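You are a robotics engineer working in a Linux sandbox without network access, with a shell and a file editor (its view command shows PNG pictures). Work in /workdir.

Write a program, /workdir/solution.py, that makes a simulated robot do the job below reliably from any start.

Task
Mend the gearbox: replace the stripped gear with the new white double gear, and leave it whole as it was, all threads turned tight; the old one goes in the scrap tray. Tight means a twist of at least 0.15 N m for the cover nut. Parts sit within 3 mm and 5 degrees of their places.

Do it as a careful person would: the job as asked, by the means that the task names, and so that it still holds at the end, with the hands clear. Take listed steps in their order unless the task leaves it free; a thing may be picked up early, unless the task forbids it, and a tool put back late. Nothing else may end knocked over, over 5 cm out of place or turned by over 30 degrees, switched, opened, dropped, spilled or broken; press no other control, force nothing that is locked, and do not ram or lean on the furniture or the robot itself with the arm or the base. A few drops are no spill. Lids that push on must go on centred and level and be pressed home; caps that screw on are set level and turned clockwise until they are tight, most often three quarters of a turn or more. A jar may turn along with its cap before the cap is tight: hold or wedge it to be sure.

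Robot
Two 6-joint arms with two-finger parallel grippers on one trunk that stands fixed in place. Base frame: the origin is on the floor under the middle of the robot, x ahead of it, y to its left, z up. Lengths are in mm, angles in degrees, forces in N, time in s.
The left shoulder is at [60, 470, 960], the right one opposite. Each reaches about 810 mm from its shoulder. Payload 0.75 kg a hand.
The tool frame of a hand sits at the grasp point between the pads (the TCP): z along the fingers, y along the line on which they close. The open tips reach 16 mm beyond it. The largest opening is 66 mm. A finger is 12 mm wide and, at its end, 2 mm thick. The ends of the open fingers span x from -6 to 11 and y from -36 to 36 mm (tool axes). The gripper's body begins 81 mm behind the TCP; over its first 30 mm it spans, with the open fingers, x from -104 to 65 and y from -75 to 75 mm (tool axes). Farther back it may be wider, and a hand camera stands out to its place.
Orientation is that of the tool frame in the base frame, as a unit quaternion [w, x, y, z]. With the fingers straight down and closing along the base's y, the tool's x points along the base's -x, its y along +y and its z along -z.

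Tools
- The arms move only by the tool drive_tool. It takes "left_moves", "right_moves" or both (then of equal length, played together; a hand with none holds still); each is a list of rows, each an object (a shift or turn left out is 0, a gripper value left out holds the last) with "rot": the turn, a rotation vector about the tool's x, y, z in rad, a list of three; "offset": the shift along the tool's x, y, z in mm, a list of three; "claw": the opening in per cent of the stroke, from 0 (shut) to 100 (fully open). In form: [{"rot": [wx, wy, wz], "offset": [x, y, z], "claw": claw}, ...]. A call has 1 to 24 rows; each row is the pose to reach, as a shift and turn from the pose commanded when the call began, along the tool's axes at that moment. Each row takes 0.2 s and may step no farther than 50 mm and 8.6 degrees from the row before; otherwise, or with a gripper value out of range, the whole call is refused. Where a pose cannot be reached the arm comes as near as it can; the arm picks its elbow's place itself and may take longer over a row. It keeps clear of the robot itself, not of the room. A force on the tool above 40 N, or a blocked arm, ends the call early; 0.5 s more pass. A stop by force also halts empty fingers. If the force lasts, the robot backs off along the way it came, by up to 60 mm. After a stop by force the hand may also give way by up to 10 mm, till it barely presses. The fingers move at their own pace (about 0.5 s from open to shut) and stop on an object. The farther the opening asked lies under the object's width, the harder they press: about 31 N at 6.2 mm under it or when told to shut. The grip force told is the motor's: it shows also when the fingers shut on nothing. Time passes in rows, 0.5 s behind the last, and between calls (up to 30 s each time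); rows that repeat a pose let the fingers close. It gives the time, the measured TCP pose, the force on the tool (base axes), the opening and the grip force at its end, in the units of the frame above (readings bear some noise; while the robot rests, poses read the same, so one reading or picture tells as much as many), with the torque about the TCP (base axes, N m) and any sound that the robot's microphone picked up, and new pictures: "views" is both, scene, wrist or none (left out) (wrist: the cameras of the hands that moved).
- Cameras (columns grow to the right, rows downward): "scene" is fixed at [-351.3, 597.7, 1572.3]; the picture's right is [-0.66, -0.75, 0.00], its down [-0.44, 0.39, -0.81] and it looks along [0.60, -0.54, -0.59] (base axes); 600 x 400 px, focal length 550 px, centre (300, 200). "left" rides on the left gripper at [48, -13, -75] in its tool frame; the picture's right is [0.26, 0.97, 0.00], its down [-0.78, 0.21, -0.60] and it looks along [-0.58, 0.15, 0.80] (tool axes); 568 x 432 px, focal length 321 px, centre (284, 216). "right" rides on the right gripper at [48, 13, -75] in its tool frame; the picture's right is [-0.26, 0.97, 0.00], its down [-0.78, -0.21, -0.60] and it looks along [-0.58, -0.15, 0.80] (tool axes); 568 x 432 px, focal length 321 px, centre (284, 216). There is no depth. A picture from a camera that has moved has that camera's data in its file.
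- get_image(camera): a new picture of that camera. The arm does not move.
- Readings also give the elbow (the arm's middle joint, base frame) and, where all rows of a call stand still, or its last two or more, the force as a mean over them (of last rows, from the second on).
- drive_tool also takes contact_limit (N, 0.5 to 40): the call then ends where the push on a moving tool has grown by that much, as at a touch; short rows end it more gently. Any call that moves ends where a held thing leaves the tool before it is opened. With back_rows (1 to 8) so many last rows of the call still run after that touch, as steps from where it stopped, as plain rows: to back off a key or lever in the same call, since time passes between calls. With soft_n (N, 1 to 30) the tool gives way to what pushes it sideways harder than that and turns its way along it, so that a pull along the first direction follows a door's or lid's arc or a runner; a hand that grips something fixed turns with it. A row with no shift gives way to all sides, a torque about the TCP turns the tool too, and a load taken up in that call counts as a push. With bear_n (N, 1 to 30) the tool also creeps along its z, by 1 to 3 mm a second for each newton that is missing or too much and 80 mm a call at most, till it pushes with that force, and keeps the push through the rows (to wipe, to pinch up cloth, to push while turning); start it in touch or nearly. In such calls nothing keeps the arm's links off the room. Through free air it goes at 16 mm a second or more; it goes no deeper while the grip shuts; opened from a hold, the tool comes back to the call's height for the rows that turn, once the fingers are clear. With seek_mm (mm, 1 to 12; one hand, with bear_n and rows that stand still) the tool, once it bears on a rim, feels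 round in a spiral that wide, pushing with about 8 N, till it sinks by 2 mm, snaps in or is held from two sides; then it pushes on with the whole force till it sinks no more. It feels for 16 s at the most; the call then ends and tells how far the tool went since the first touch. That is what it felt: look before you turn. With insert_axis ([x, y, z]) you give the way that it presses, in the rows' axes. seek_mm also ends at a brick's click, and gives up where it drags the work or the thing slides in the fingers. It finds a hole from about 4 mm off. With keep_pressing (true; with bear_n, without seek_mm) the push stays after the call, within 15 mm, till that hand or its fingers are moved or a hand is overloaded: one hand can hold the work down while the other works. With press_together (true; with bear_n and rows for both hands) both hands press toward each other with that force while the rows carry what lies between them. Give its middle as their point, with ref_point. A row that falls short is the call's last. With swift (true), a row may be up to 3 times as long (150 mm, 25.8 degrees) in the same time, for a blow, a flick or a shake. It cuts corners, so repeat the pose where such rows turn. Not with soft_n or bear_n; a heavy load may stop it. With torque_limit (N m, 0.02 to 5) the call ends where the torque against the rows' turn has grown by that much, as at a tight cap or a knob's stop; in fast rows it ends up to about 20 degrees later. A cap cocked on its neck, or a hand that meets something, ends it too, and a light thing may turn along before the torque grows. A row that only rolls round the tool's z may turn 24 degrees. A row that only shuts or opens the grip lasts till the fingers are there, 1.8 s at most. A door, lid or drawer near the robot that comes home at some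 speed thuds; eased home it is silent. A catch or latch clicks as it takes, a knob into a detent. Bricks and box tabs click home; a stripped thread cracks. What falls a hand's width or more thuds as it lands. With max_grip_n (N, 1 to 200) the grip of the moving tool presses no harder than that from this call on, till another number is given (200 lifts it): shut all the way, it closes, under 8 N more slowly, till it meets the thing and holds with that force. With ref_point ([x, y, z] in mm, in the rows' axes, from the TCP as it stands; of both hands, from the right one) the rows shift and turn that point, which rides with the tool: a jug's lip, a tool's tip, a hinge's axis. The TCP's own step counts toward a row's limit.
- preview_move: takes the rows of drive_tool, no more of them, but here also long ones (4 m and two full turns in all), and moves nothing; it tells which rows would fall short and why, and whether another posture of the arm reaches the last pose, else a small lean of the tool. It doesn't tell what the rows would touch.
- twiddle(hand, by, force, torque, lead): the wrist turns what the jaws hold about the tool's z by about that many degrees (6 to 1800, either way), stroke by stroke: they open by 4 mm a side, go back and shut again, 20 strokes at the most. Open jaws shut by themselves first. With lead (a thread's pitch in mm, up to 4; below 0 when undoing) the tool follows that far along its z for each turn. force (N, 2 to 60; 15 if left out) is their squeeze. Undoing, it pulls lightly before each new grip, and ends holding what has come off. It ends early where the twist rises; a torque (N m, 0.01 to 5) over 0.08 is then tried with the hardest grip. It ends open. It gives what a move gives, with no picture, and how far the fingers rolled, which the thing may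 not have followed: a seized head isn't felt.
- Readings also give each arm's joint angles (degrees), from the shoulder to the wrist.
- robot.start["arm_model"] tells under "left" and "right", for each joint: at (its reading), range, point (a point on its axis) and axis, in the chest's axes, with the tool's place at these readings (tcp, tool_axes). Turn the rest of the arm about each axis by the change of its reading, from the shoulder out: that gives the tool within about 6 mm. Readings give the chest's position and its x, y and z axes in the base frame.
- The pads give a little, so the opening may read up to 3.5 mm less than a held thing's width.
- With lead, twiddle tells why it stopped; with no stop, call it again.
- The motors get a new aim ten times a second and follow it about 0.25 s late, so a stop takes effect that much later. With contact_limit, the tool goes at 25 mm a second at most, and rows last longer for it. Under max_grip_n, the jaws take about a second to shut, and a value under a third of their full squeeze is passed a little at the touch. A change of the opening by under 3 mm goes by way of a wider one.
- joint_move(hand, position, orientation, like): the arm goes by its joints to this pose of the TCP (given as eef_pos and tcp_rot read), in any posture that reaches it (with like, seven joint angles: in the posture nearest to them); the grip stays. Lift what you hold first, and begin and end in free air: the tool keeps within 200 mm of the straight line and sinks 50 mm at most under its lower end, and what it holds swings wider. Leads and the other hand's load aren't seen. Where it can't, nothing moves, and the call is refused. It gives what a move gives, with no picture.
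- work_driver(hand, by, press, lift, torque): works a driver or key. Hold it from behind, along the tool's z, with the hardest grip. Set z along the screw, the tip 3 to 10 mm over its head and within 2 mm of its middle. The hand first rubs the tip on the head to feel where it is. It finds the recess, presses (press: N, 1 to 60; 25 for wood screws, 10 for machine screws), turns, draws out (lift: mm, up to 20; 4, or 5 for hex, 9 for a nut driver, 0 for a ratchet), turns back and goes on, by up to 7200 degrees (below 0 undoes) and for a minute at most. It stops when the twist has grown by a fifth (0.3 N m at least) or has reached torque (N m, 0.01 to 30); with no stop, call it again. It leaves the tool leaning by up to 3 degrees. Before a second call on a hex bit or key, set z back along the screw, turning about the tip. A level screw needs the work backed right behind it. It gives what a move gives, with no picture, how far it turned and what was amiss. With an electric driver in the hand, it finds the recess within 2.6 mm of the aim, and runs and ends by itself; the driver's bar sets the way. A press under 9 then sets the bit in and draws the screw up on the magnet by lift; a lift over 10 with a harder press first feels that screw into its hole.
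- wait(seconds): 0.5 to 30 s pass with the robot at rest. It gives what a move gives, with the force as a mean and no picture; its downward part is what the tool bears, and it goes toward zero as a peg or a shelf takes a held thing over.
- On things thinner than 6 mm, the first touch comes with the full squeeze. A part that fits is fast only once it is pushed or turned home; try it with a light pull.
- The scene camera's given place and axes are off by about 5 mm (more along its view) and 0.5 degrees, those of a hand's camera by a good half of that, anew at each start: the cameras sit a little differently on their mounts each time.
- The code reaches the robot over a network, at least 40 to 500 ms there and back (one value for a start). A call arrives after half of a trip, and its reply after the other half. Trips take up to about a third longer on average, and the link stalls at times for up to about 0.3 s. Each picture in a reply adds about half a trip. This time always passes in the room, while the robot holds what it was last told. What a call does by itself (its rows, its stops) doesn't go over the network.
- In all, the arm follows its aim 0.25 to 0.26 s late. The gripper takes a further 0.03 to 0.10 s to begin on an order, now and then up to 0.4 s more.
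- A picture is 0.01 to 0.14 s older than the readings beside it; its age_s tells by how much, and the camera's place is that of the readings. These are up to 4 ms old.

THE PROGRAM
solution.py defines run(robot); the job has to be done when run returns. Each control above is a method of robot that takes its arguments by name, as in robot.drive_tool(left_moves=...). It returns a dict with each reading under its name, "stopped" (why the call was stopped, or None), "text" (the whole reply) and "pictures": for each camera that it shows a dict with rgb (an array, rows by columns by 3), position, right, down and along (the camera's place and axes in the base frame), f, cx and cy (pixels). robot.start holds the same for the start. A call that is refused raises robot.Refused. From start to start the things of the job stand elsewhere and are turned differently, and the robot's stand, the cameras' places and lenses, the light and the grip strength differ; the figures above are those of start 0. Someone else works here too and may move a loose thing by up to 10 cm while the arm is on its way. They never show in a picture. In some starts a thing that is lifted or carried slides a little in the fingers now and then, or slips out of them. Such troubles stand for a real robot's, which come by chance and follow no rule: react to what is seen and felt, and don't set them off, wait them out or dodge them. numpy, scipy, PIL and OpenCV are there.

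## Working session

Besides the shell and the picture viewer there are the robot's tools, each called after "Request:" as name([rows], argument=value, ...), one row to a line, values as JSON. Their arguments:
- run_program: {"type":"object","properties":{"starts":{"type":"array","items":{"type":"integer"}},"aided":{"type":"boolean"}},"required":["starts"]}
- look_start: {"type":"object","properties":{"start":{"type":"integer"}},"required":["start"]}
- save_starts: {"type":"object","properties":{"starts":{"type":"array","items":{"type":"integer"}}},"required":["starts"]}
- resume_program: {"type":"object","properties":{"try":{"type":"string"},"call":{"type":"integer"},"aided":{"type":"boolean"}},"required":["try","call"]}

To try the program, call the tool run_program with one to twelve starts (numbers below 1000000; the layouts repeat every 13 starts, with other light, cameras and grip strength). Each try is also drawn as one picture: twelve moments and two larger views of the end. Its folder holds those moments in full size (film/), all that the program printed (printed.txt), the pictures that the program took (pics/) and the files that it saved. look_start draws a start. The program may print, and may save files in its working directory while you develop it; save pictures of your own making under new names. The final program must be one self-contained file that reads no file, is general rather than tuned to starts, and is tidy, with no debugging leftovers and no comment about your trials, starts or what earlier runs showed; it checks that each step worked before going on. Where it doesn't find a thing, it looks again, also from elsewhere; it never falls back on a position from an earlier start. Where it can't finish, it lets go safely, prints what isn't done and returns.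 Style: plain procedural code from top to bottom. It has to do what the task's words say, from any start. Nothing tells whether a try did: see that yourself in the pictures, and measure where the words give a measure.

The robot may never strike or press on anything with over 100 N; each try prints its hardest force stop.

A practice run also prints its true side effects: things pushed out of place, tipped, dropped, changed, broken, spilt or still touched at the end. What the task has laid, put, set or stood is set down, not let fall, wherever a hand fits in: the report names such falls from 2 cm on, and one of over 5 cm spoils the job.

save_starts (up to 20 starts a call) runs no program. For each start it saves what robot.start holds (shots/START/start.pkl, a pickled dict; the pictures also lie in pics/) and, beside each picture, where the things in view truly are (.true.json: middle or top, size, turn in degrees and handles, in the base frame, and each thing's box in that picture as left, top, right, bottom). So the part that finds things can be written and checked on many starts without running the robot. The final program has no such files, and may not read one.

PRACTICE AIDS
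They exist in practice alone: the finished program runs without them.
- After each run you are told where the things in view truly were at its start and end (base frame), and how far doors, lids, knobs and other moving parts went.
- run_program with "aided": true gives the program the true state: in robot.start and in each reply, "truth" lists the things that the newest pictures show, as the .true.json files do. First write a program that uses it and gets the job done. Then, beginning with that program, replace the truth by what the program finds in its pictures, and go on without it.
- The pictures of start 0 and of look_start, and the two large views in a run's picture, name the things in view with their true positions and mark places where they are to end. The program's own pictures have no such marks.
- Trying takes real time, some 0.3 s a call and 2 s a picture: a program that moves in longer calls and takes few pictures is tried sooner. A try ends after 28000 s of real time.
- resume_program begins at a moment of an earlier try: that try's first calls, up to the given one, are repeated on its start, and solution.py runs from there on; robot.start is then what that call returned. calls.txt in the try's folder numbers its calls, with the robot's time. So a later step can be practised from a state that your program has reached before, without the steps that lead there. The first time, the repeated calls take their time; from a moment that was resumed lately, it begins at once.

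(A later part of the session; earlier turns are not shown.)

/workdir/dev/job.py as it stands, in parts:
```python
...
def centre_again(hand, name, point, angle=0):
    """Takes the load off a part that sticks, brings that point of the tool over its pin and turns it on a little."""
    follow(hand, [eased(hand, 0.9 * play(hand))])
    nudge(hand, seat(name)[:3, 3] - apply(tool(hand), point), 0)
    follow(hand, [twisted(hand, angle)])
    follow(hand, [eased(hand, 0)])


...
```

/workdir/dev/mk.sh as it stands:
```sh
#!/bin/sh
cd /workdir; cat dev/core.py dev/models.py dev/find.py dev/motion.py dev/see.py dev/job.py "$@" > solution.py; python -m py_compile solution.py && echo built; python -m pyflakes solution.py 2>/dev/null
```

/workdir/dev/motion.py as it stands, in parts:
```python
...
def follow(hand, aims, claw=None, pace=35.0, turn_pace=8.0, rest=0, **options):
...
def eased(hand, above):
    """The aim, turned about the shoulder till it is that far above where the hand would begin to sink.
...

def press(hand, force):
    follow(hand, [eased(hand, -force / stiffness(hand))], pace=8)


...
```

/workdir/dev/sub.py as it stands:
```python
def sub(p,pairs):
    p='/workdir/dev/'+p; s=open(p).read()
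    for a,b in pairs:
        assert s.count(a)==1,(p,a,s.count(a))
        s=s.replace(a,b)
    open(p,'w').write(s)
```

View /tmp/a.png

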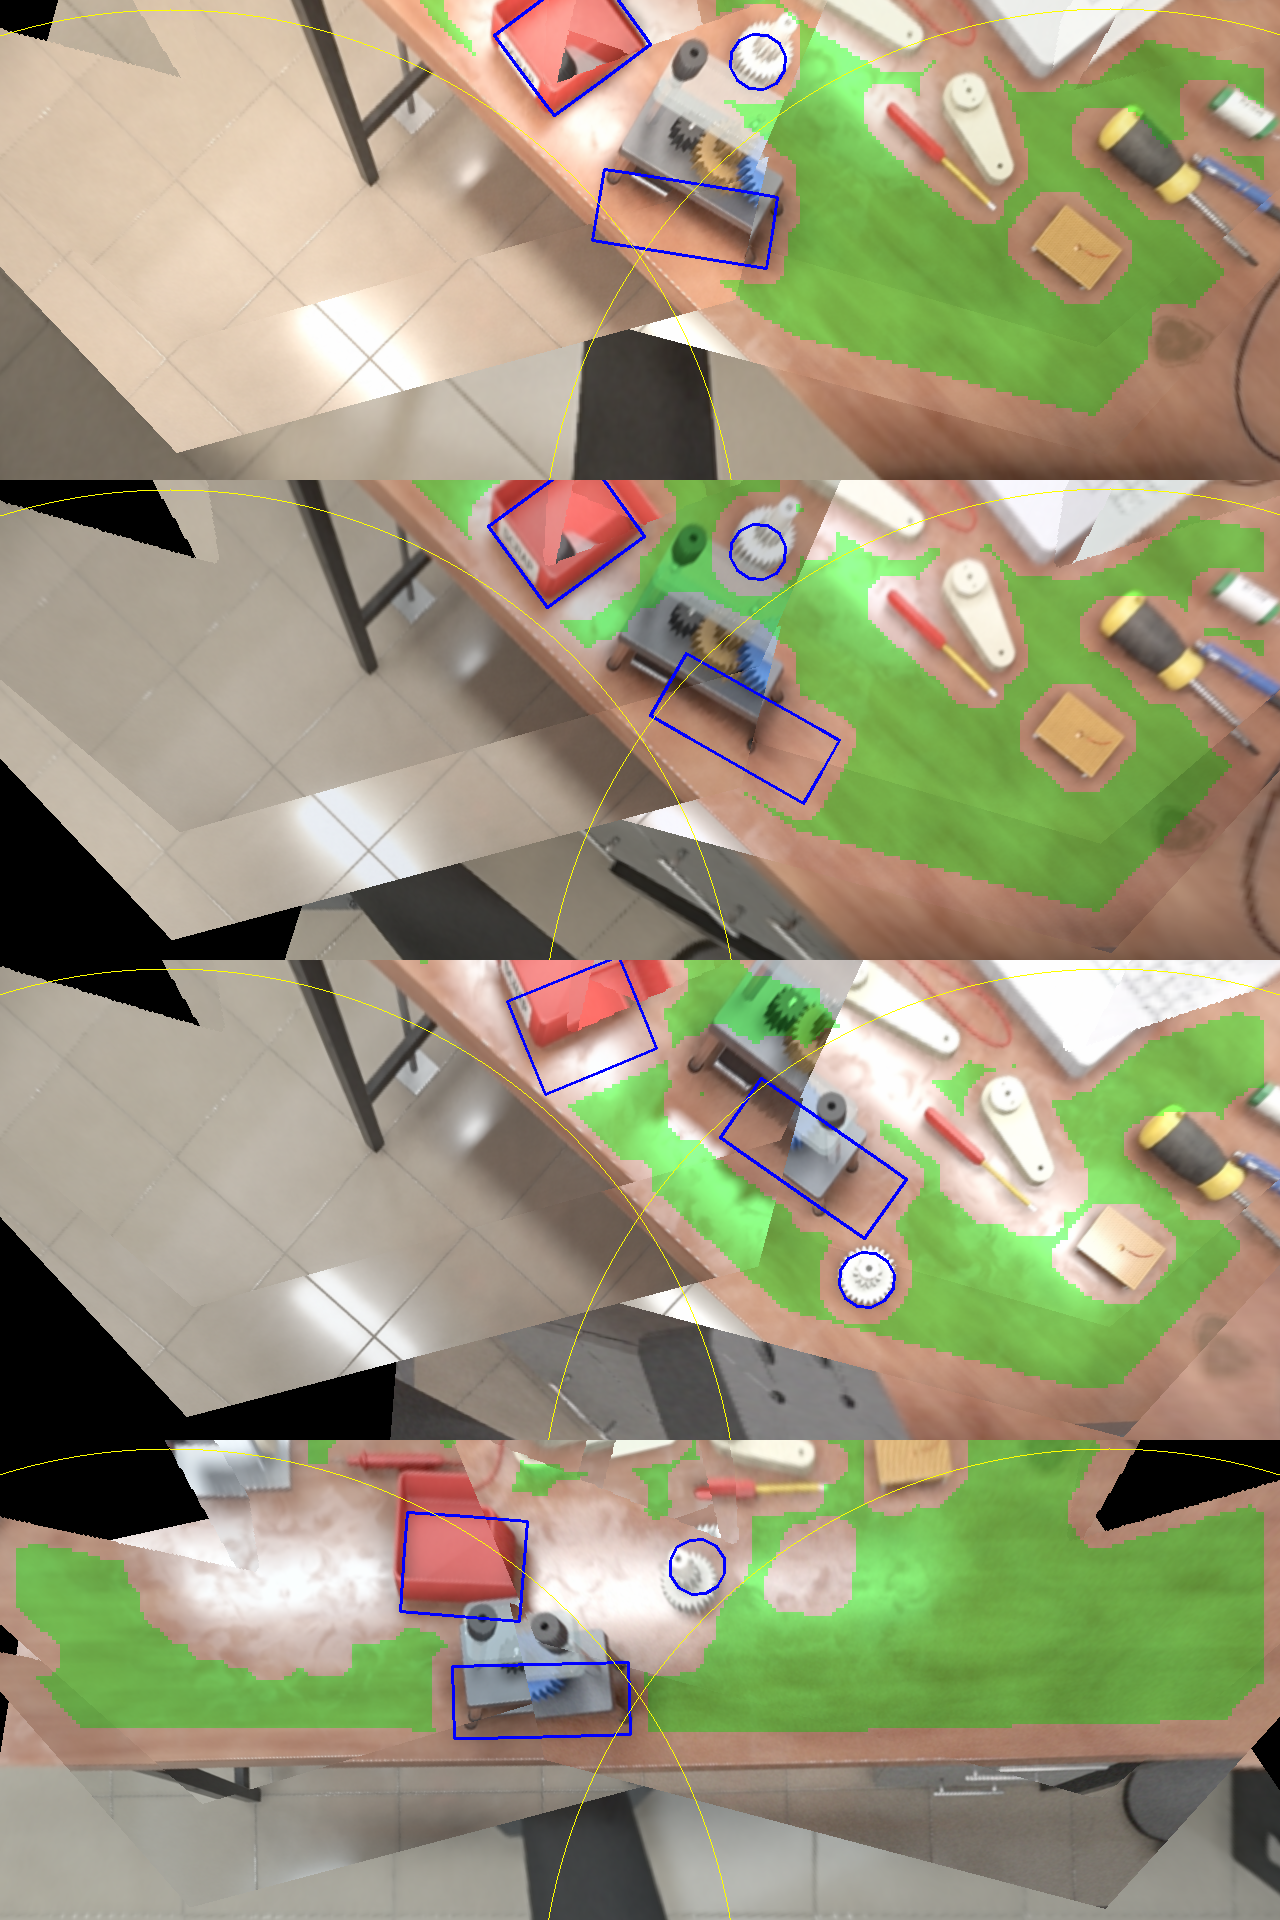

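```bash
cd /workdir && grep -n -B9 -A8 'force on the tool passed' runs/026_start68/trace.txt | cut -c1-260; grep -n -B4 -A3 'force on the tool passed' runs/020_start59/trace.txt | cut -c1-260; grep -h 'start_thread<put_on' runs/026*/trace.txt | grep -v press_on | cut -c1-130
```

```text
563-507 t=706 l relax<come_down [432.4  20.1 854.2] off [ -4.9   3.4 -23. ] F [5.5, -5.1, -1.9] 0.02 w 20.5 29.8 roll -52.1  
564-    #508 gearbox [435.1 -55.  765.8] -84.7 ['le 0.82', 'ge 0.78'] T(429 -48 769 y-84 t0) grip [ 4.3  0.3 17.6] rel [ 0.7  0.2 26.1] tilt [ 1.  -0.9] H(422 26 843 y-45 t1)
565-509 t=708 l lower<settle [433.2  19.3 851.1] off [-2.9  0.5  1.2] F [-8.6, 10.1, -1.1] 0.01 w 20.5 30.1 roll -51.5  
566-510 t=709 l relax<settle [433.5  18.3 852.9] off [ -4.1   1.3 -10.2] F [-5.4, 6.4, -1.0] 0.02 w 20.5 30.1 roll -51.5  
567-511 t=710 l lower<settle [432.6  19.8 839.6] off [-2.8 -0.2 -0.2] F [-8.9, 9.8, -1.5] -0.04 w 20.5 30.1 roll -51.4  
568-512 t=711 l relax<settle [432.7  19.1 840.7] off [ -4.4   1.1 -12.2] F [1.1, -0.7, -1.1] -0.01 w 20.5 30.2 roll -51.4  
569-513 t=712 l nudge<settle [432.2  20.6 839.3] off [ -4.6   1.2 -13.6] F [6.1, -8.4, 0.0] 0.01 w 20.5 30.1 roll -51.4  
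570-      settled True [  0.1   0.4 -13.2] -> [ 0.3 -0.1  1.7] slant 0.4 swing 0.1
571-    #514 gearbox [434.8 -55.1 766.6] -84.8 ['le 0.78', 'ge 0.77'] T(429 -48 769 y-84 t0) grip [ 4.4  0.3 17.3] rel [-0.3 -0.2 10.8] tilt [-0.1  0.3] H(422 27 828 y-45 t1)
572:515 t=713 l start_thread<put_on [431.6  21.3 835.5] off [0. 0. 0.] F [-7.2, 9.5, -1.5] -0.01 w 20.5 30.1 roll -51.4 stopped in row 1 (left hand): the force on the tool passed its limit at 40 N (the readings are from after the stop) ['stops so far: 1, the h
573-516 t=715 l press_on<start_thread [432.   21.  834.3] off [ 0.4 -0.3  4. ] F [1.5, -0.6, 14.9] -0.05 w 20.5 30.2 roll -51.4  ['stops so far: 1, the hardest at 40 N']
574-    #517 gearbox [435.2 -54.4 766.9] -84.2 ['le 0.78', 'ge 0.74'] T(430 -47 769 y-84 t0) grip [ 4.1  0.3 17.5] rel [0.  0.2 5.4] tilt [0.4 0.4] H(422 28 823 y-46 t0)
575-518 t=720 l press_on<start_thread [423.3  19.1 833.4] off [-0.5 -0.5  3.9] F [5.2, -6.0, 8.0] 0.06 w 20.5 30.0 roll 97.0  ['stops so far: 1, the hardest at 40 N']
576-519 t=721 l holds_fast<start_thread [423.1  19.2 833.3] off [ -3.6   3.2 -17.7] F [7.8, -10.7, -3.2] 0.05 w 20.5 29.8 roll 97.4  ['stops so far: 1, the hardest at 40 N']
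577-520 t=722 l holds_fast<start_thread [423.1  19.2 833.4] off [ -3.6   3.2 -20.1] F [6.9, -9.9, -8.5] 0.01 w 20.5 30.0 roll 97.4  ['stops so far: 1, the hardest at 40 N']
578-521 t=723 l relax<let_go [422.5  19.4 833.3] off [ -3.3   2.3 -13.3] F [7.2, -8.8, -5.8] -0.01 w 20.5 29.8 roll 97.3  ['stops so far: 1, the hardest at 40 N']
579-522 t=725 l set_claw<let_go [422.3  19.3 833.4] off [ -3.5   2.2 -13.2] F [-3.9, 6.2, -1.2] 0.01 w 33.6 0.0 roll 97.4  ['stops so far: 1, the hardest at 40 N']
580-523 t=726 l lift<let_go [425.7  16.1 880.4] off [ -2.    1.3 -17.1] F [0.3, -0.6, -3.6] 0.03 w 33.6 0.1 roll 97.4  ['stops so far: 1, the hardest at 40 N']
444-    #403 gearbox [ 446.2 -159.3  766.4] -121.5 ['le 0.80', 'ge 0.83'] T(437 -154 769 y-124 t0) grip [ 5.  -0.1 21. ] rel [ 2.3  1.5 13.3] tilt [ 0.1 -0.5] H(481 -93 831 y143 t0)
445-404 t=625 r nudge<settle [491.2 -96.3 845.1] off [-2.9  0.8 -5.6] F [0.9, 2.7, 0.1] -0.04 w 20.4 32.8 roll 61.3  
446-      settled True [-0.1  2.6 -0.3] -> [-0.5  0.4 -0.2] slant 0.2 swing 0.1
447-405 t=626 r start_thread<put_on [490.9 -95.6 843.3] off [-1.3  3.2  5. ] F [-3.2, -3.8, 1.6] 0.02 w 20.4 33.3 roll 61.2  
448:406 t=628 r start_thread<put_on [491.  -95.8 837.4] off [0. 0. 0.] F [-5.1, -4.2, -3.2] 0.03 w 20.4 33.3 roll 61.3 stopped in row 4 (right hand): the force on the tool passed its limit at 40 N (the readings are from after the stop) ['stops so far: 1, the h
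449-407 t=630 r press<start_thread [490.8 -96.  837.3] off [1.4 1.2 9.2] F [-8.9, -7.4, 0.2] -0.01 w 20.4 33.2 roll 61.3  ['stops so far: 1, the hardest at 40 N']
450-    #408 gearbox [ 446.1 -159.   766.3] -121.8 ['le 0.79', 'ge 0.82'] T(437 -154 769 y-125 t0) grip [ 5.4 -0.1 20.9] rel [ 0.2 -0.5  5.6] tilt [-0.2  0. ] H(480 -91 823 y144 t0)
451-409 t=633 r start_thread<put_on [484.8 -98.9 836.9] off [2.3 1.8 8.8] F [5.1, 5.1, 10.1] 0.05 w 20.5 33.0 roll 149.8  ['stops so far: 1, the hardest at 40 N']
334 t=501 r start_thread<put_on [430.8 -30.3 842.9] off [ 0.8  1.9 11.7] F [1.6, 0.6, 1.0] 0.01 w 20.5 29.1 roll 56.7  
434 t=655 l start_thread<put_on [467.1 112.4 839.7] off [ 2.4 -1.7 13.7] F [-5.4, 4.8, 0.9] -0.03 w 20.5 29.6 roll -25.4  
376 t=520 r start_thread<put_on [ 451.3 -127.4  838.7] off [-0.8 -2.2  5.1] F [-3.2, -2.4, 1.8] -0.01 w 20.5 29.3 roll 36.3  
515 t=713 l start_thread<put_on [431.6  21.3 835.5] off [0. 0. 0.] F [-7.2, 9.5, -1.5] -0.01 w 20.5 30.1 roll -51.4 stopped in row
303 t=504 l start_thread<put_on [293.4 118.5 839.2] off [ 2.8  0.2 16.5] F [0.6, -0.5, 1.8] -0.01 w 20.4 27.0 roll -39.3  
395 t=656 l start_thread<put_on [339.9 260.4 837.8] off [-0.4 -1.6  4.8] F [-3.1, 2.4, 1.8] -0.01 w 20.7 27.5 roll -20.1  
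339 t=548 r start_thread<put_on [398.9 -63.8 837.4] off [ 1.7  2.  12. ] F [-2.7, -2.2, 1.3] 0.02 w 20.4 33.1 roll 61.2  
425 t=700 l start_thread<put_on [447.5  78.8 838.7] off [ 4.4 -2.5  7.6] F [-1.2, 1.2, 2.1] -0.01 w 20.4 32.8 roll -24.5  
319 t=517 r start_thread<put_on [401.6 -64.6 837. ] off [1.1 2.8 7.4] F [-0.3, -1.9, 1.0] 0.02 w 20.3 33.2 roll 46.2  
408 t=666 l start_thread<put_on [384.8  85.1 840.8] off [ 1.2 -2.2  7.4] F [2.1, -1.9, 1.9] 0.03 w 20.5 32.8 roll -52.1  
348 t=479 r start_thread<put_on [ 398.  -234.6  839.9] off [-1.3  6.1 11.1] F [0.9, 0.3, 2.3] 0.0 w 20.5 31.0 roll 63.4  
442 t=617 r start_thread<put_on [ 483.6 -118.3  839.1] off [0.1 0.9 5.9] F [2.9, 3.5, 2.3] -0.02 w 20.5 31.7 roll 61.5  
350 t=604 l start_thread<put_on [372.5  24.  843.2] off [ 1.3 -1.4 10.5] F [0.8, 0.1, 1.8] 0.02 w 20.5 27.1 roll -52.9  
439 t=759 l start_thread<put_on [379.3 171.8 840.9] off [-1.5 -2.2 10.5] F [1.3, -0.6, 3.4] 0.0 w 20.5 26.7 roll -39.5  
370 t=636 r start_thread<put_on [ 413.4 -120.5  837.1] off [-6.4  0.7  5.6] F [-0.3, -0.1, 1.9] -0.01 w 20.3 32.9 roll 53.2  
367 t=600 r start_thread<put_on [394.2 -12.5 836.1] off [-0.3  5.6  1.1] F [-1.2, -2.4, 1.0] 0.03 w 20.4 32.7 roll 41.5  
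460 t=774 l start_thread<put_on [376.1 135.8 840.4] off [ 0.4 -0.4  7.9] F [0.4, -0.6, 1.8] -0.03 w 20.6 32.7 roll -42.6  
372 t=481 r start_thread<put_on [442.6 -21.5 842.9] off [ 1.3 -2.3  7.4] F [-1.4, 0.2, 1.7] 0.02 w 20.4 33.0 roll 61.5  
475 t=621 l start_thread<put_on [478.9 125.4 840.3] off [-0.8 -3.8  8.9] F [0.0, -1.4, 2.5] -0.02 w 20.4 33.5 roll -27.2  
```

```bash
cd /workdir/dev && grep -n 'eased(hand, 0)' job.py motion.py && python - <<'E'
from sub import sub
s=open('job.py').read()
s=s.replace("follow(hand, [eased(hand, 0)])","poise(hand)")
open('job.py','w').write(s)
sub('motion.py',[('''def press(hand, force):''','''def poise(hand):
    """Takes up the shoulder's play gently, so that the hand is on the point of sinking."""
    follow(hand, [eased(hand, 0)], pace=3)


def press(hand, force):''')])
E
./mk.sh /workdir/dev/trace.py
grep -n "poise" job.py; cat st.sh
```

```text
job.py:415:    follow(hand, [eased(hand, 0)])
job.py:422:    follow(hand, [eased(hand, 0)])
job.py:455:    follow(hand, [eased(hand, 0)])
built
415:    poise(hand)
422:    poise(hand)
455:    poise(hand)
#!/bin/sh
# st.sh run : short trace
grep -v 'nudge<\|relax<\|lower<\|lift<lower\|sink<\|<lambda>' /workdir/runs/$1/trace.txt | sed -e 's/  */ /g' -e 's/off \[[^]]*\]//' -e "s/truth frame.*\(gear [0-9]* [-0-9]* [0-9]* y[-0-9]* t[0-9]*\); cover.*/truth \1/" | grep -v '#[0-9]* gearbox' | cut -c1-${2:-170}
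```

Request:
run_program(starts=[79,80,81,82,83,84,85,86,87,88,89,90], aided=true)

```text
start 79: the program ran to its end; ended at 808 s after 554 calls; force stops 0; side effects: none; picture: runs/027_start79/film.png
truly, at the start (base frame, mm): gearbox frame middle [338.0, 27.0, 769.0], turned -68.0 degrees; pinion middle [321.0, 68.0, 772.0], turned -68.0 degrees; white double gear middle [353.0, -154.0, 737.0], turned -25.0 degrees; blue gear middle [350.0, -3.0, 789.0], turned -68.0 degrees; gearbox cover middle [338.0, 27.0, 806.0], turned -68.0 degrees; cover nut middle [309.0, 97.0, 817.0], turned -68.0 degrees; cover nut middle [366.0, -44.0, 817.0], turned -68.0 degrees; stripped gear middle [336.0, 33.0, 783.0], turned -68.0 degrees; scrap tray top [402.0, 241.0, 724.0], turned -83.0 degrees; scrap tray middle [402.0, 241.0, 734.0], turned -83.0 degrees; insulated screwdriver middle [494.0, -133.0, 726.0], turned 180.0 degrees; test probe middle [504.0, 240.0, 726.0], turned -90.0 degrees; printed wheel middle [522.0, 348.0, 760.0], turned to 0.0 degrees (shut 0.0, open 360.0); short link middle [539.0, -141.0, 728.0], turned -110.0 degrees; circuit board middle [520.0, -290.0, 726.0], turned -85.0 degrees; long link middle [547.0, 30.0, 728.0], turned -82.0 degrees
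truly, at the end (base frame, mm): gearbox frame middle [330.0, 26.0, 769.0], turned -77.0 degrees; pinion middle [320.0, 69.0, 772.0], turned -104.0 degrees; white double gear middle [328.0, 32.0, 783.0], turned -51.0 degrees; blue gear middle [337.0, -5.0, 789.0], turned -116.0 degrees; gearbox cover middle [329.0, 27.0, 806.0], turned -77.0 degrees; cover nut middle [312.0, 100.0, 817.0], turned -68.0 degrees; cover nut middle [347.0, -48.0, 817.0], turned -142.0 degrees; stripped gear middle [404.0, 241.0, 741.0], turned -46.0 degrees; scrap tray top [402.0, 241.0, 724.0], turned -83.0 degrees; scrap tray middle [402.0, 241.0, 734.0], turned -83.0 degrees; printed wheel middle [522.0, 348.0, 760.0], turned to 0.0 degrees (shut 0.0, open 360.0); speed knob middle [509.0, 482.0, 752.0], turned to 0.0 degrees (shut 0.0, open 270.0); motor test rig middle [522.0, 420.0, 751.0], turned -90.0 degrees; circuit board middle [520.0, -290.0, 726.0], turned -85.0 degrees; test probe middle [504.0, 240.0, 726.0], turned -90.0 degrees; USB plug middle [598.0, 403.0, 752.0], turned -96.0 degrees
truly, parts that move: printed wheel turns from 0 (shut) to 360 (open) degrees: 0 at the start, 0 to 0 on the way, 0 at the end; speed knob turns from 0 (shut) to 270 (open) degrees: 0 at the start, 0 to 0 on the way, 0 at the end; direction switch turns from -25 (shut) to 25 (open) degrees: -0 at the start, -0 to -0 on the way, -0 at the end
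Once more: the white gear did not go on

start 80: the program ran to its end; ended at 540 s after 357 calls; force stops 0; side effects: none; picture: runs/027_start80/film.png
truly, at the start (base frame, mm): gearbox frame middle [440.0, 39.0, 769.0], turned -104.0 degrees; pinion middle [451.0, 82.0, 772.0], turned -104.0 degrees; white double gear middle [397.0, -133.0, 737.0], turned -80.0 degrees; blue gear middle [432.0, 8.0, 789.0], turned -104.0 degrees; gearbox cover middle [440.0, 39.0, 806.0], turned -104.0 degrees; cover nut middle [459.0, 113.0, 817.0], turned -104.0 degrees; cover nut middle [421.0, -34.0, 817.0], turned -104.0 degrees; stripped gear middle [442.0, 45.0, 783.0], turned -104.0 degrees; scrap tray top [490.0, 225.0, 724.0], turned -117.0 degrees; scrap tray middle [490.0, 225.0, 734.0], turned -117.0 degrees; insulated screwdriver middle [594.0, -133.0, 726.0], turned 180.0 degrees; test probe middle [604.0, 240.0, 726.0], turned -90.0 degrees; printed wheel middle [622.0, 348.0, 760.0], turned to 0.0 degrees (shut 0.0, open 360.0); short link middle [639.0, -141.0, 728.0], turned -110.0 degrees; long link middle [647.0, 30.0, 728.0], turned -82.0 degrees
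truly, at the end (base frame, mm): gearbox frame middle [481.0, -26.0, 769.0], turned -166.0 degrees; pinion middle [524.0, -15.0, 772.0], turned -167.0 degrees; white double gear middle [487.0, -24.0, 783.0], turned -152.0 degrees; blue gear middle [450.0, -33.0, 789.0], turned -158.0 degrees; gearbox cover middle [481.0, -26.0, 806.0], turned -166.0 degrees; cover nut middle [375.0, 199.0, 727.0], turned -113.0 degrees; cover nut middle [407.0, -44.0, 823.0], turned 42.0 degrees; stripped gear middle [486.0, 231.0, 741.0], turned -84.0 degrees; scrap tray top [490.0, 225.0, 724.0], turned -117.0 degrees; scrap tray middle [490.0, 225.0, 734.0], turned -117.0 degrees; printed wheel middle [622.0, 348.0, 760.0], turned to 0.0 degrees (shut 0.0, open 360.0); speed knob middle [609.0, 482.0, 752.0], turned to 0.0 degrees (shut 0.0, open 270.0); motor test rig middle [622.0, 420.0, 751.0], turned -90.0 degrees
truly, parts that move: printed wheel turns from 0 (shut) to 360 (open) degrees: 0 at the start, 0 to 0 on the way, 0 at the end; speed knob turns from 0 (shut) to 270 (open) degrees: 0 at the start, 0 to 0 on the way, 0 at the end; meter dial turns from 0 (shut) to 270 (open) degrees: 0 at the start, 0 to 0 on the way, 0 at the end; test button slides from 0 (shut) to 2 (open) mm: -0 at the start, -0 to -0 on the way, -0 at the end; direction switch turns from -25 (shut) to 25 (open) degrees: -0 at the start, -0 to -0 on the way, -0 at the end
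Once more: there is no room to draw the gearbox nearer
Once more: there is no room to draw the gearbox nearer
Once more: there is no room to draw the gearbox nearer
Once more: there is no room to draw the gearbox nearer
Stopped: there is no room to draw the gearbox nearer
Not done: refit right nut; refit left nut; slide_back

start 81: the program ran to its end; ended at 828 s after 528 calls; force stops 0; side effects: none; picture: runs/027_start81/film.png
truly, at the start (base frame, mm): gearbox frame middle [434.0, -48.0, 769.0], turned -88.0 degrees; pinion middle [432.0, -4.0, 772.0], turned -88.0 degrees; white double gear middle [311.0, -82.0, 737.0], turned -177.0 degrees; blue gear middle [435.0, -80.0, 789.0], turned -88.0 degrees; gearbox cover middle [434.0, -48.0, 806.0], turned -88.0 degrees; cover nut middle [431.0, 28.0, 817.0], turned -88.0 degrees; cover nut middle [436.0, -124.0, 817.0], turned -88.0 degrees; stripped gear middle [435.0, -42.0, 783.0], turned -88.0 degrees; scrap tray top [321.0, 159.0, 724.0], turned -89.0 degrees; scrap tray middle [321.0, 159.0, 734.0], turned -89.0 degrees; test probe middle [504.0, 140.0, 726.0], turned -90.0 degrees; printed wheel middle [522.0, 248.0, 760.0], turned to 0.0 degrees (shut 0.0, open 360.0); long link middle [547.0, -70.0, 728.0], turned -82.0 degrees; red meter lead middle [590.0, -15.0, 726.0]; insulated screwdriver middle [494.0, -233.0, 726.0], turned 180.0 degrees; USB cable middle [612.0, 171.0, 735.0]
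truly, at the end (base frame, mm): gearbox frame middle [429.0, -48.0, 769.0], turned -84.0 degrees; pinion middle [425.0, -4.0, 772.0], turned -78.0 degrees; white double gear middle [429.0, -42.0, 783.0], turned 161.0 degrees; blue gear middle [433.0, -80.0, 789.0], turned -142.0 degrees; gearbox cover middle [430.0, -48.0, 806.0], turned -85.0 degrees; cover nut middle [422.0, 28.0, 817.0], turned -97.0 degrees; cover nut middle [437.0, -123.0, 817.0], turned 174.0 degrees; stripped gear middle [322.0, 162.0, 741.0], turned -89.0 degrees; scrap tray top [321.0, 159.0, 724.0], turned -89.0 degrees; circuit board middle [520.0, -390.0, 726.0], turned -85.0 degrees; scrap tray middle [321.0, 159.0, 734.0], turned -89.0 degrees; insulated screwdriver middle [494.0, -233.0, 726.0], turned 180.0 degrees; short link middle [539.0, -241.0, 728.0], turned -110.0 degrees; cross screwdriver middle [630.0, -430.0, 735.0], turned -86.0 degrees; test probe middle [504.0, 140.0, 726.0], turned -90.0 degrees
truly, parts that move: printed wheel turns from 0 (shut) to 360 (open) degrees: 0 at the start, 0 to 0 on the way, 0 at the end; speed knob turns from 0 (shut) to 270 (open) degrees: 0 at the start, 0 to 0 on the way, 0 at the end; space bar slides from 0 (shut) to 2 (open) mm: -0 at the start, -0 to -0 on the way, -0 at the end; direction switch turns from -25 (shut) to 25 (open) degrees: -0 at the start, -0 to -0 on the way, -0 at the end; enter key slides from 0 (shut) to 2 (open) mm: -0 at the start, -0 to -0 on the way, -0 at the end

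start 82: the program ran to its end; ended at 689 s after 462 calls; force stops 0; side effects: none; picture: runs/027_start82/film.png
truly, at the start (base frame, mm): gearbox frame middle [313.0, 184.0, 769.0], turned -108.0 degrees; pinion middle [327.0, 225.0, 772.0], turned -108.0 degrees; white double gear middle [291.0, -39.0, 737.0], turned 156.0 degrees; blue gear middle [303.0, 153.0, 789.0], turned -108.0 degrees; gearbox cover middle [313.0, 184.0, 806.0], turned -108.0 degrees; cover nut middle [337.0, 256.0, 817.0], turned -108.0 degrees; cover nut middle [290.0, 111.0, 817.0], turned -108.0 degrees; stripped gear middle [316.0, 189.0, 783.0], turned -108.0 degrees; scrap tray top [342.0, 367.0, 724.0], turned -80.0 degrees; insulated screwdriver middle [444.0, 17.0, 726.0], turned 180.0 degrees; short link middle [489.0, 9.0, 728.0], turned -110.0 degrees; printed wheel middle [472.0, 498.0, 760.0], turned to 0.0 degrees (shut 0.0, open 360.0); scrap tray middle [342.0, 367.0, 734.0], turned -80.0 degrees; circuit board middle [470.0, -140.0, 726.0], turned -85.0 degrees; long link middle [497.0, 180.0, 728.0], turned -82.0 degrees; motor test rig middle [472.0, 570.0, 751.0], turned -90.0 degrees
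truly, at the end (base frame, mm): gearbox frame middle [310.0, 192.0, 769.0], turned -113.0 degrees; pinion middle [327.0, 233.0, 772.0], turned -108.0 degrees; white double gear middle [312.0, 198.0, 783.0], turned -158.0 degrees; blue gear middle [298.0, 162.0, 789.0], turned -77.0 degrees; gearbox cover middle [310.0, 192.0, 806.0], turned -112.0 degrees; cover nut middle [339.0, 262.0, 817.0], turned -120.0 degrees; cover nut middle [281.0, 122.0, 817.0], turned -134.0 degrees; stripped gear middle [334.0, 369.0, 741.0], turned -83.0 degrees; scrap tray top [342.0, 367.0, 724.0], turned -80.0 degrees; scrap tray middle [342.0, 367.0, 734.0], turned -80.0 degrees; test probe middle [454.0, 390.0, 726.0], turned -90.0 degrees; printed wheel middle [472.0, 498.0, 760.0], turned to 0.0 degrees (shut 0.0, open 360.0); motor test rig middle [472.0, 570.0, 751.0], turned -90.0 degrees; USB cable middle [563.0, 421.0, 735.0]; long link middle [497.0, 180.0, 728.0], turned -82.0 degrees; iron cord middle [581.0, -359.0, 726.0]
truly, parts that move: printed wheel turns from 0 (shut) to 360 (open) degrees: 0 at the start, 0 to 0 on the way, 0 at the end; speed knob turns from 0 (shut) to 270 (open) degrees: 0 at the start, 0 to 0 on the way, 0 at the end; spray button slides from 0 (shut) to 6 (open) mm: -0 at the start, -0 to -0 on the way, -0 at the end; space bar slides from 0 (shut) to 2 (open) mm: -0 at the start, -0 to -0 on the way, -0 at the end; direction switch turns from -25 (shut) to 25 (open) degrees: -0 at the start, -0 to -0 on the way, -0 at the end; enter key slides from 0 (shut) to 2 (open) mm: -0 at the start, -0 to -0 on the way, -0 at the end

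start 83: the program ran to its end; ended at 729 s after 485 calls; force stops 0; side effects: none; picture: runs/027_start83/film.png
truly, at the start (base frame, mm): gearbox frame middle [411.0, 13.0, 769.0], turned -109.0 degrees; pinion middle [425.0, 54.0, 772.0], turned -109.0 degrees; white double gear middle [399.0, -136.0, 737.0], turned -167.0 degrees; blue gear middle [400.0, -18.0, 789.0], turned -109.0 degrees; gearbox cover middle [411.0, 13.0, 806.0], turned -109.0 degrees; cover nut middle [435.0, 85.0, 817.0], turned -109.0 degrees; cover nut middle [386.0, -59.0, 817.0], turned -109.0 degrees; stripped gear middle [414.0, 18.0, 783.0], turned -109.0 degrees; scrap tray top [464.0, 198.0, 724.0], turned -92.0 degrees; scrap tray middle [464.0, 198.0, 734.0], turned -92.0 degrees
truly, at the end (base frame, mm): gearbox frame middle [403.0, 13.0, 769.0], turned -108.0 degrees; pinion middle [416.0, 55.0, 772.0], turned -161.0 degrees; white double gear middle [405.0, 19.0, 783.0], turned 179.0 degrees; blue gear middle [393.0, -17.0, 789.0], turned -170.0 degrees; gearbox cover middle [404.0, 13.0, 806.0], turned -108.0 degrees; cover nut middle [426.0, 86.0, 817.0], turned -125.0 degrees; cover nut middle [380.0, -59.0, 817.0], turned 134.0 degrees; stripped gear middle [468.0, 200.0, 741.0], turned -91.0 degrees; scrap tray top [464.0, 198.0, 724.0], turned -92.0 degrees; speed knob middle [559.0, 432.0, 752.0], turned to 0.0 degrees (shut 0.0, open 270.0); scrap tray middle [464.0, 198.0, 734.0], turned -92.0 degrees; motor test rig middle [572.0, 370.0, 751.0], turned -90.0 degrees; printed wheel middle [572.0, 298.0, 760.0], turned to 0.0 degrees (shut 0.0, open 360.0); circuit board middle [570.0, -340.0, 726.0], turned -85.0 degrees; motor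 return lead middle [598.0, 534.0, 726.0]
truly, parts that move: printed wheel turns from 0 (shut) to 360 (open) degrees: 0 at the start, 0 to 0 on the way, 0 at the end; speed knob turns from 0 (shut) to 270 (open) degrees: 0 at the start, 0 to 0 on the way, 0 at the end; space bar slides from 0 (shut) to 2 (open) mm: -0 at the start, -0 to -0 on the way, -0 at the end; direction switch turns from -25 (shut) to 25 (open) degrees: -0 at the start, -0 to -0 on the way, -0 at the end

start 84: the program ran to its end; ended at 785 s after 488 calls; force stops 0; side effects: none; picture: runs/027_start84/film.png
truly, at the start (base frame, mm): gearbox frame middle [390.0, 20.0, 769.0], turned -84.0 degrees; pinion middle [385.0, 63.0, 772.0], turned -84.0 degrees; white double gear middle [319.0, -145.0, 737.0], turned 126.0 degrees; blue gear middle [393.0, -12.0, 789.0], turned -84.0 degrees; gearbox cover middle [390.0, 20.0, 806.0], turned -84.0 degrees; cover nut middle [381.0, 95.0, 817.0], turned -84.0 degrees; cover nut middle [398.0, -56.0, 817.0], turned -84.0 degrees; stripped gear middle [390.0, 26.0, 783.0], turned -84.0 degrees; scrap tray top [379.0, 215.0, 724.0], turned -77.0 degrees; scrap tray middle [379.0, 215.0, 734.0], turned -77.0 degrees; test probe middle [504.0, 240.0, 726.0], turned -90.0 degrees; insulated screwdriver middle [494.0, -133.0, 726.0], turned 180.0 degrees; printed wheel middle [522.0, 348.0, 760.0], turned to 0.0 degrees (shut 0.0, open 360.0); long link middle [547.0, 30.0, 728.0], turned -82.0 degrees; short link middle [539.0, -141.0, 728.0], turned -110.0 degrees; red meter lead middle [590.0, 85.0, 726.0]
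truly, at the end (base frame, mm): gearbox frame middle [385.0, 17.0, 769.0], turned -84.0 degrees; pinion middle [380.0, 60.0, 772.0], turned -83.0 degrees; white double gear middle [385.0, 23.0, 783.0], turned 81.0 degrees; blue gear middle [389.0, -15.0, 789.0], turned -133.0 degrees; gearbox cover middle [386.0, 17.0, 806.0], turned -84.0 degrees; cover nut middle [377.0, 92.0, 817.0], turned -37.0 degrees; cover nut middle [394.0, -59.0, 817.0], turned 176.0 degrees; stripped gear middle [383.0, 218.0, 741.0], turned -68.0 degrees; scrap tray top [379.0, 215.0, 724.0], turned -77.0 degrees; scrap tray middle [379.0, 215.0, 734.0], turned -77.0 degrees; circuit board middle [520.0, -290.0, 726.0], turned -85.0 degrees; test probe middle [504.0, 240.0, 726.0], turned -90.0 degrees; cross screwdriver middle [630.0, -330.0, 735.0], turned -86.0 degrees; USB cable middle [612.0, 271.0, 735.0]; insulated screwdriver middle [494.0, -133.0, 726.0], turned 180.0 degrees; iron cord middle [631.0, -509.0, 726.0]
truly, parts that move: printed wheel turns from 0 (shut) to 360 (open) degrees: 0 at the start, 0 to 0 on the way, 0 at the end; speed knob turns from 0 (shut) to 270 (open) degrees: 0 at the start, 0 to 0 on the way, 0 at the end; space bar slides from 0 (shut) to 2 (open) mm: -0 at the start, -0 to -0 on the way, -0 at the end; direction switch turns from -25 (shut) to 25 (open) degrees: -0 at the start, -0 to -0 on the way, -0 at the end

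start 85: the program ran to its end; ended at 807 s after 525 calls; force stops 0; side effects: none; picture: runs/027_start85/film.png
truly, at the start (base frame, mm): gearbox frame middle [465.0, -133.0, 769.0], turned -129.0 degrees; pinion middle [492.0, -99.0, 772.0], turned -129.0 degrees; white double gear middle [325.0, -222.0, 737.0], turned -180.0 degrees; blue gear middle [444.0, -158.0, 789.0], turned -129.0 degrees; gearbox cover middle [465.0, -133.0, 806.0], turned -129.0 degrees; cover nut middle [513.0, -74.0, 817.0], turned -129.0 degrees; cover nut middle [416.0, -192.0, 817.0], turned -129.0 degrees; stripped gear middle [469.0, -129.0, 783.0], turned -129.0 degrees; scrap tray top [583.0, 59.0, 724.0], turned -158.0 degrees; scrap tray middle [583.0, 59.0, 734.0], turned -158.0 degrees; insulated screwdriver middle [432.0, -337.0, 726.0], turned 135.0 degrees; short link middle [458.0, -374.0, 728.0], turned -155.0 degrees; circuit board middle [340.0, -467.0, 726.0], turned -130.0 degrees; long link middle [585.0, -259.0, 728.0], turned -127.0 degrees
truly, at the end (base frame, mm): gearbox frame middle [460.0, -138.0, 769.0], turned -130.0 degrees; pinion middle [488.0, -104.0, 772.0], turned 165.0 degrees; white double gear middle [464.0, -133.0, 783.0], turned 135.0 degrees; blue gear middle [440.0, -162.0, 789.0], turned 164.0 degrees; gearbox cover middle [460.0, -137.0, 806.0], turned -130.0 degrees; cover nut middle [509.0, -80.0, 817.0], turned 119.0 degrees; cover nut middle [411.0, -196.0, 817.0], turned 111.0 degrees; stripped gear middle [586.0, 67.0, 741.0], turned -101.0 degrees; scrap tray top [583.0, 59.0, 724.0], turned -158.0 degrees; circuit board middle [340.0, -467.0, 726.0], turned -130.0 degrees; short link middle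 [458.0, -374.0, 728.0], turned -155.0 degrees; insulated screwdriver middle [432.0, -337.0, 726.0], turned 135.0 degrees; cross screwdriver middle [389.0, -573.0, 735.0], turned -131.0 degrees; pen middle [389.0, -643.0, 725.0], turned -123.0 degrees; solder dispenser middle [467.0, -629.0, 729.0], turned 145.0 degrees; iron cord middle [264.0, -700.0, 726.0]
truly, parts that move: printed wheel turns from 0 (shut) to 360 (open) degrees: 0 at the start, 0 to 0 on the way, 0 at the end; enter key slides from 0 (shut) to 2 (open) mm: -0 at the start, -0 to -0 on the way, -0 at the end; space bar slides from 0 (shut) to 2 (open) mm: -0 at the start, -0 to -0 on the way, -0 at the end; speed knob turns from 0 (shut) to 270 (open) degrees: 0 at the start, 0 to 0 on the way, 0 at the end; direction switch turns from -25 (shut) to 25 (open) degrees: -0 at the start, -0 to -0 on the way, -0 at the end
Once more: the blue gear does not come to stand on the table

start 86: the program ran to its end; ended at 797 s after 534 calls; force stops 1, the hardest at 40 N; side effects: none; picture: runs/027_start86/film.png
truly, at the start (base frame, mm): gearbox frame middle [428.0, -34.0, 769.0], turned -72.0 degrees; pinion middle [415.0, 8.0, 772.0], turned -72.0 degrees; white double gear middle [348.0, -195.0, 737.0], turned -46.0 degrees; blue gear middle [438.0, -65.0, 789.0], turned -72.0 degrees; gearbox cover middle [428.0, -34.0, 806.0], turned -72.0 degrees; cover nut middle [405.0, 38.0, 817.0], turned -72.0 degrees; cover nut middle [452.0, -107.0, 817.0], turned -72.0 degrees; stripped gear middle [428.0, -28.0, 783.0], turned -72.0 degrees; scrap tray top [403.0, 216.0, 724.0], turned -94.0 degrees; scrap tray middle [403.0, 216.0, 734.0], turned -94.0 degrees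; insulated screwdriver middle [544.0, -183.0, 726.0], turned 180.0 degrees; short link middle [589.0, -191.0, 728.0], turned -110.0 degrees; circuit board middle [570.0, -340.0, 726.0], turned -85.0 degrees; test probe middle [554.0, 190.0, 726.0], turned -90.0 degrees; printed wheel middle [572.0, 298.0, 760.0], turned to 0.0 degrees (shut 0.0, open 360.0); long link middle [597.0, -20.0, 728.0], turned -82.0 degrees
truly, at the end (base frame, mm): gearbox frame middle [415.0, -25.0, 769.0], turned -79.0 degrees; pinion middle [407.0, 19.0, 772.0], turned -70.0 degrees; white double gear middle [414.0, -19.0, 783.0], turned -84.0 degrees; blue gear middle [421.0, -56.0, 789.0], turned -103.0 degrees; gearbox cover middle [415.0, -25.0, 806.0], turned -79.0 degrees; cover nut middle [400.0, 50.0, 817.0], turned -41.0 degrees; cover nut middle [430.0, -99.0, 817.0], turned -151.0 degrees; stripped gear middle [409.0, 215.0, 741.0], turned -57.0 degrees; scrap tray top [403.0, 216.0, 724.0], turned -94.0 degrees; scrap tray middle [403.0, 216.0, 734.0], turned -94.0 degrees; motor test rig middle [572.0, 370.0, 751.0], turned -90.0 degrees; printed wheel middle [572.0, 298.0, 760.0], turned to 0.0 degrees (shut 0.0, open 360.0); circuit board middle [570.0, -340.0, 726.0], turned -85.0 degrees
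truly, parts that move: printed wheel turns from 0 (shut) to 360 (open) degrees: 0 at the start, 0 to 0 on the way, 0 at the end; space bar slides from 0 (shut) to 2 (open) mm: -0 at the start, -0 to -0 on the way, -0 at the end; enter key slides from 0 (shut) to 2 (open) mm: -0 at the start, -0 to -0 on the way, -0 at the end; speed knob turns from 0 (shut) to 270 (open) degrees: 0 at the start, 0 to 0 on the way, 0 at the end; solder wire slides from 0 (shut) to 45 (open) mm: 0 at the start, 0 to 0 on the way, 0 at the end; direction switch turns from -25 (shut) to 25 (open) degrees: -0 at the start, -0 to -0 on the way, -0 at the end

start 87: the program ran to its end; ended at 676 s after 484 calls; force stops 0; side effects: none; picture: runs/027_start87/film.png
truly, at the start (base frame, mm): gearbox frame middle [391.0, 83.0, 769.0], turned -85.0 degrees; pinion middle [387.0, 127.0, 772.0], turned -85.0 degrees; white double gear middle [502.0, -66.0, 737.0], turned 22.0 degrees; blue gear middle [393.0, 51.0, 789.0], turned -85.0 degrees; gearbox cover middle [391.0, 83.0, 806.0], turned -85.0 degrees; cover nut middle [385.0, 159.0, 817.0], turned -85.0 degrees; cover nut middle [397.0, 7.0, 817.0], turned -85.0 degrees; stripped gear middle [391.0, 89.0, 783.0], turned -85.0 degrees; scrap tray top [518.0, 169.0, 724.0], turned 176.0 degrees; scrap tray middle [518.0, 169.0, 734.0], turned 176.0 degrees; test probe middle [604.0, 240.0, 726.0], turned -90.0 degrees; printed wheel middle [622.0, 348.0, 760.0], turned to 0.0 degrees (shut 0.0, open 360.0); long link middle [647.0, 30.0, 728.0], turned -82.0 degrees; red meter lead middle [690.0, 85.0, 726.0]; motor test rig middle [622.0, 420.0, 751.0], turned -90.0 degrees; USB cable middle [712.0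, 271.0, 735.0]
truly, at the end (base frame, mm): gearbox frame middle [375.0, 92.0, 769.0], turned -94.0 degrees; pinion middle [378.0, 135.0, 772.0], turned -98.0 degrees; white double gear middle [375.0, 98.0, 783.0], turned 45.0 degrees; blue gear middle [372.0, 60.0, 789.0], turned -47.0 degrees; gearbox cover middle [375.0, 92.0, 806.0], turned -94.0 degrees; cover nut middle [381.0, 167.0, 817.0], turned -107.0 degrees; cover nut middle [369.0, 16.0, 817.0], turned -102.0 degrees; stripped gear middle [521.0, 165.0, 741.0], turned -78.0 degrees; scrap tray top [518.0, 169.0, 724.0], turned 176.0 degrees; speed knob middle [609.0, 482.0, 752.0], turned to 0.0 degrees (shut 0.0, open 270.0); printed wheel middle [622.0, 348.0, 760.0], turned to 0.0 degrees (shut 0.0, open 360.0); scrap tray middle [518.0, 169.0, 734.0], turned 176.0 degrees; motor test rig middle [622.0, 420.0, 751.0], turned -90.0 degrees
truly, parts that move: printed wheel turns from 0 (shut) to 360 (open) degrees: 0 at the start, 0 to 0 on the way, 0 at the end; speed knob turns from 0 (shut) to 270 (open) degrees: 0 at the start, 0 to 0 on the way, 0 at the end; direction switch turns from -25 (shut) to 25 (open) degrees: -0 at the start, -0 to -0 on the way, -0 at the end; space bar slides from 0 (shut) to 2 (open) mm: -0 at the start, -0 to -0 on the way, -0 at the end

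start 88: the program ran to its end; ended at 862 s after 589 calls; force stops 0; side effects: none; picture: runs/027_start88/film.png
truly, at the start (base frame, mm): gearbox frame middle [428.0, -7.0, 769.0], turned -57.0 degrees; pinion middle [404.0, 30.0, 772.0], turned -57.0 degrees; white double gear middle [402.0, -180.0, 737.0], turned 54.0 degrees; blue gear middle [445.0, -34.0, 789.0], turned -57.0 degrees; gearbox cover middle [428.0, -7.0, 806.0], turned -57.0 degrees; cover nut middle [387.0, 57.0, 817.0], turned -57.0 degrees; cover nut middle [469.0, -71.0, 817.0], turned -57.0 degrees; stripped gear middle [426.0, -2.0, 783.0], turned -57.0 degrees; scrap tray top [403.0, 199.0, 724.0], turned -111.0 degrees; scrap tray middle [403.0, 199.0, 734.0], turned -111.0 degrees; insulated screwdriver middle [544.0, -183.0, 726.0], turned 180.0 degrees; short link middle [589.0, -191.0, 728.0], turned -110.0 degrees; circuit board middle [570.0, -340.0, 726.0], turned -85.0 degrees; test probe middle [554.0, 190.0, 726.0], turned -90.0 degrees; long link middle [597.0, -20.0, 728.0], turned -82.0 degrees; printed wheel middle [572.0, 298.0, 760.0], turned to 0.0 degrees (shut 0.0, open 360.0)
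truly, at the end (base frame, mm): gearbox frame middle [427.0, -4.0, 769.0], turned -60.0 degrees; pinion middle [405.0, 34.0, 772.0], turned -50.0 degrees; white double gear middle [424.0, 2.0, 783.0], turned 46.0 degrees; blue gear middle [443.0, -31.0, 789.0], turned -80.0 degrees; gearbox cover middle [427.0, -3.0, 806.0], turned -60.0 degrees; cover nut middle [388.0, 62.0, 817.0], turned -11.0 degrees; cover nut middle [465.0, -69.0, 817.0], turned -131.0 degrees; stripped gear middle [405.0, 204.0, 741.0], turned -42.0 degrees; scrap tray top [403.0, 199.0, 724.0], turned -111.0 degrees; scrap tray middle [403.0, 199.0, 734.0], turned -111.0 degrees; circuit board middle [570.0, -340.0, 726.0], turned -85.0 degrees; test probe middle [554.0, 190.0, 726.0], turned -90.0 degrees
truly, parts that move: printed wheel turns from 0 (shut) to 360 (open) degrees: 0 at the start, 0 to 0 on the way, 0 at the end; speed knob turns from 0 (shut) to 270 (open) degrees: 0 at the start, 0 to 0 on the way, 0 at the end; space bar slides from 0 (shut) to 2 (open) mm: -0 at the start, -0 to -0 on the way, -0 at the end; direction switch turns from -25 (shut) to 25 (open) degrees: -0 at the start, -0 to -0 on the way, -0 at the end; enter key slides from 0 (shut) to 2 (open) mm: -0 at the start, -0 to -0 on the way, -0 at the end; meter dial turns from 0 (shut) to 270 (open) degrees: 0 at the start, 0 to 0 on the way, 0 at the end
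Once more: the cover did not go on

start 89: the program ran to its end; ended at 954 s after 793 calls; force stops 0; side effects: none; picture: runs/027_start89/film.png
truly, at the start (base frame, mm): gearbox frame middle [439.0, -57.0, 769.0], turned -121.0 degrees; pinion middle [462.0, -19.0, 772.0], turned -121.0 degrees; white double gear middle [574.0, -123.0, 737.0], turned 71.0 degrees; blue gear middle [423.0, -84.0, 789.0], turned -121.0 degrees; gearbox cover middle [439.0, -57.0, 806.0], turned -121.0 degrees; cover nut middle [478.0, 9.0, 817.0], turned -121.0 degrees; cover nut middle [401.0, -122.0, 817.0], turned -121.0 degrees; stripped gear middle [443.0, -52.0, 783.0], turned -121.0 degrees; scrap tray top [591.0, 72.0, 724.0], turned -144.0 degrees; insulated screwdriver middle [468.0, -301.0, 726.0], turned 135.0 degrees; short link middle [493.0, -339.0, 728.0], turned -155.0 degrees; circuit board middle [375.0, -431.0, 726.0], turned -130.0 degrees; long link middle [620.0, -224.0, 728.0], turned -127.0 degrees; cross screwdriver middle [424.0, -537.0, 735.0], turned -131.0 degrees; red meter lead middle [689.0, -216.0, 726.0]; enter key middle [656.0, -466.0, 739.0], slid to -0.0 (shut 0.0, open 2.0)
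truly, at the end (base frame, mm): 
truly, parts that move: enter key slides from 0 (shut) to 2 (open) mm: -0 at the start, -0 to -0 on the way, -0 at the end; printed wheel turns from 0 (shut) to 360 (open) degrees: 0 at the start, 0 to 0 on the way, 0 at the end; direction switch turns from -25 (shut) to 25 (open) degrees: -0 at the start, -0 to -0 on the way, -0 at the end; space bar slides from 0 (shut) to 2 (open) mm: -0 at the start, -0 to -0 on the way, -0 at the end
Once more: the cover slipped out of the hand
Once more: the cover slipped out of the hand
Once more: the right hand does not settle at the cover
Once more: the right hand does not settle at the cover
Once more: the right nut is not where it was
Once more: the right nut did not go on
Once more: the left nut is not where it was
Once more: the left nut did not go on
Once more: the left nut did not go on
Once more: the left nut did not go on
Stopped: the left nut did not go on
Not done: refit left nut; slide_back

start 90: the program ran to its end; ended at 851 s after 534 calls; force stops 0; side effects: none; picture: runs/027_start90/film.png
truly, at the start (base frame, mm): gearbox frame middle [379.0, 59.0, 769.0], turned -65.0 degrees; pinion middle [361.0, 99.0, 772.0], turned -65.0 degrees; white double gear middle [333.0, -137.0, 737.0], turned -110.0 degrees; blue gear middle [393.0, 30.0, 789.0], turned -65.0 degrees; gearbox cover middle [379.0, 59.0, 806.0], turned -65.0 degrees; cover nut middle [347.0, 128.0, 817.0], turned -65.0 degrees; cover nut middle [411.0, -10.0, 817.0], turned -65.0 degrees; stripped gear middle [378.0, 65.0, 783.0], turned -65.0 degrees; scrap tray top [380.0, 242.0, 724.0], turned -72.0 degrees; scrap tray middle [380.0, 242.0, 734.0], turned -72.0 degrees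; insulated screwdriver middle [544.0, -83.0, 726.0], turned 180.0 degrees; short link middle [589.0, -91.0, 728.0], turned -110.0 degrees; test probe middle [554.0, 290.0, 726.0], turned -90.0 degrees; circuit board middle [570.0, -240.0, 726.0], turned -85.0 degrees; printed wheel middle [572.0, 398.0, 760.0], turned to 0.0 degrees (shut 0.0, open 360.0); long link middle [597.0, 80.0, 728.0], turned -82.0 degrees
truly, at the end (base frame, mm): gearbox frame middle [376.0, 61.0, 769.0], turned -75.0 degrees; pinion middle [365.0, 103.0, 772.0], turned -126.0 degrees; white double gear middle [375.0, 67.0, 783.0], turned -80.0 degrees; blue gear middle [385.0, 30.0, 789.0], turned -30.0 degrees; gearbox cover middle [376.0, 60.0, 806.0], turned -75.0 degrees; cover nut middle [356.0, 134.0, 817.0], turned -64.0 degrees; cover nut middle [397.0, -13.0, 817.0], turned -168.0 degrees; stripped gear middle [386.0, 238.0, 741.0], turned -69.0 degrees; scrap tray top [380.0, 242.0, 724.0], turned -72.0 degrees; scrap tray middle [380.0, 242.0, 734.0], turned -72.0 degrees; circuit board middle [570.0, -240.0, 726.0], turned -85.0 degrees
truly, parts that move: printed wheel turns from 0 (shut) to 360 (open) degrees: 0 at the start, 0 to 0 on the way, 0 at the end; speed knob turns from 0 (shut) to 270 (open) degrees: 0 at the start, 0 to 0 on the way, 0 at the end; space bar slides from 0 (shut) to 2 (open) mm: -0 at the start, -0 to -0 on the way, -0 at the end; direction switch turns from -25 (shut) to 25 (open) degrees: -0 at the start, -0 to -0 on the way, -0 at the end
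```

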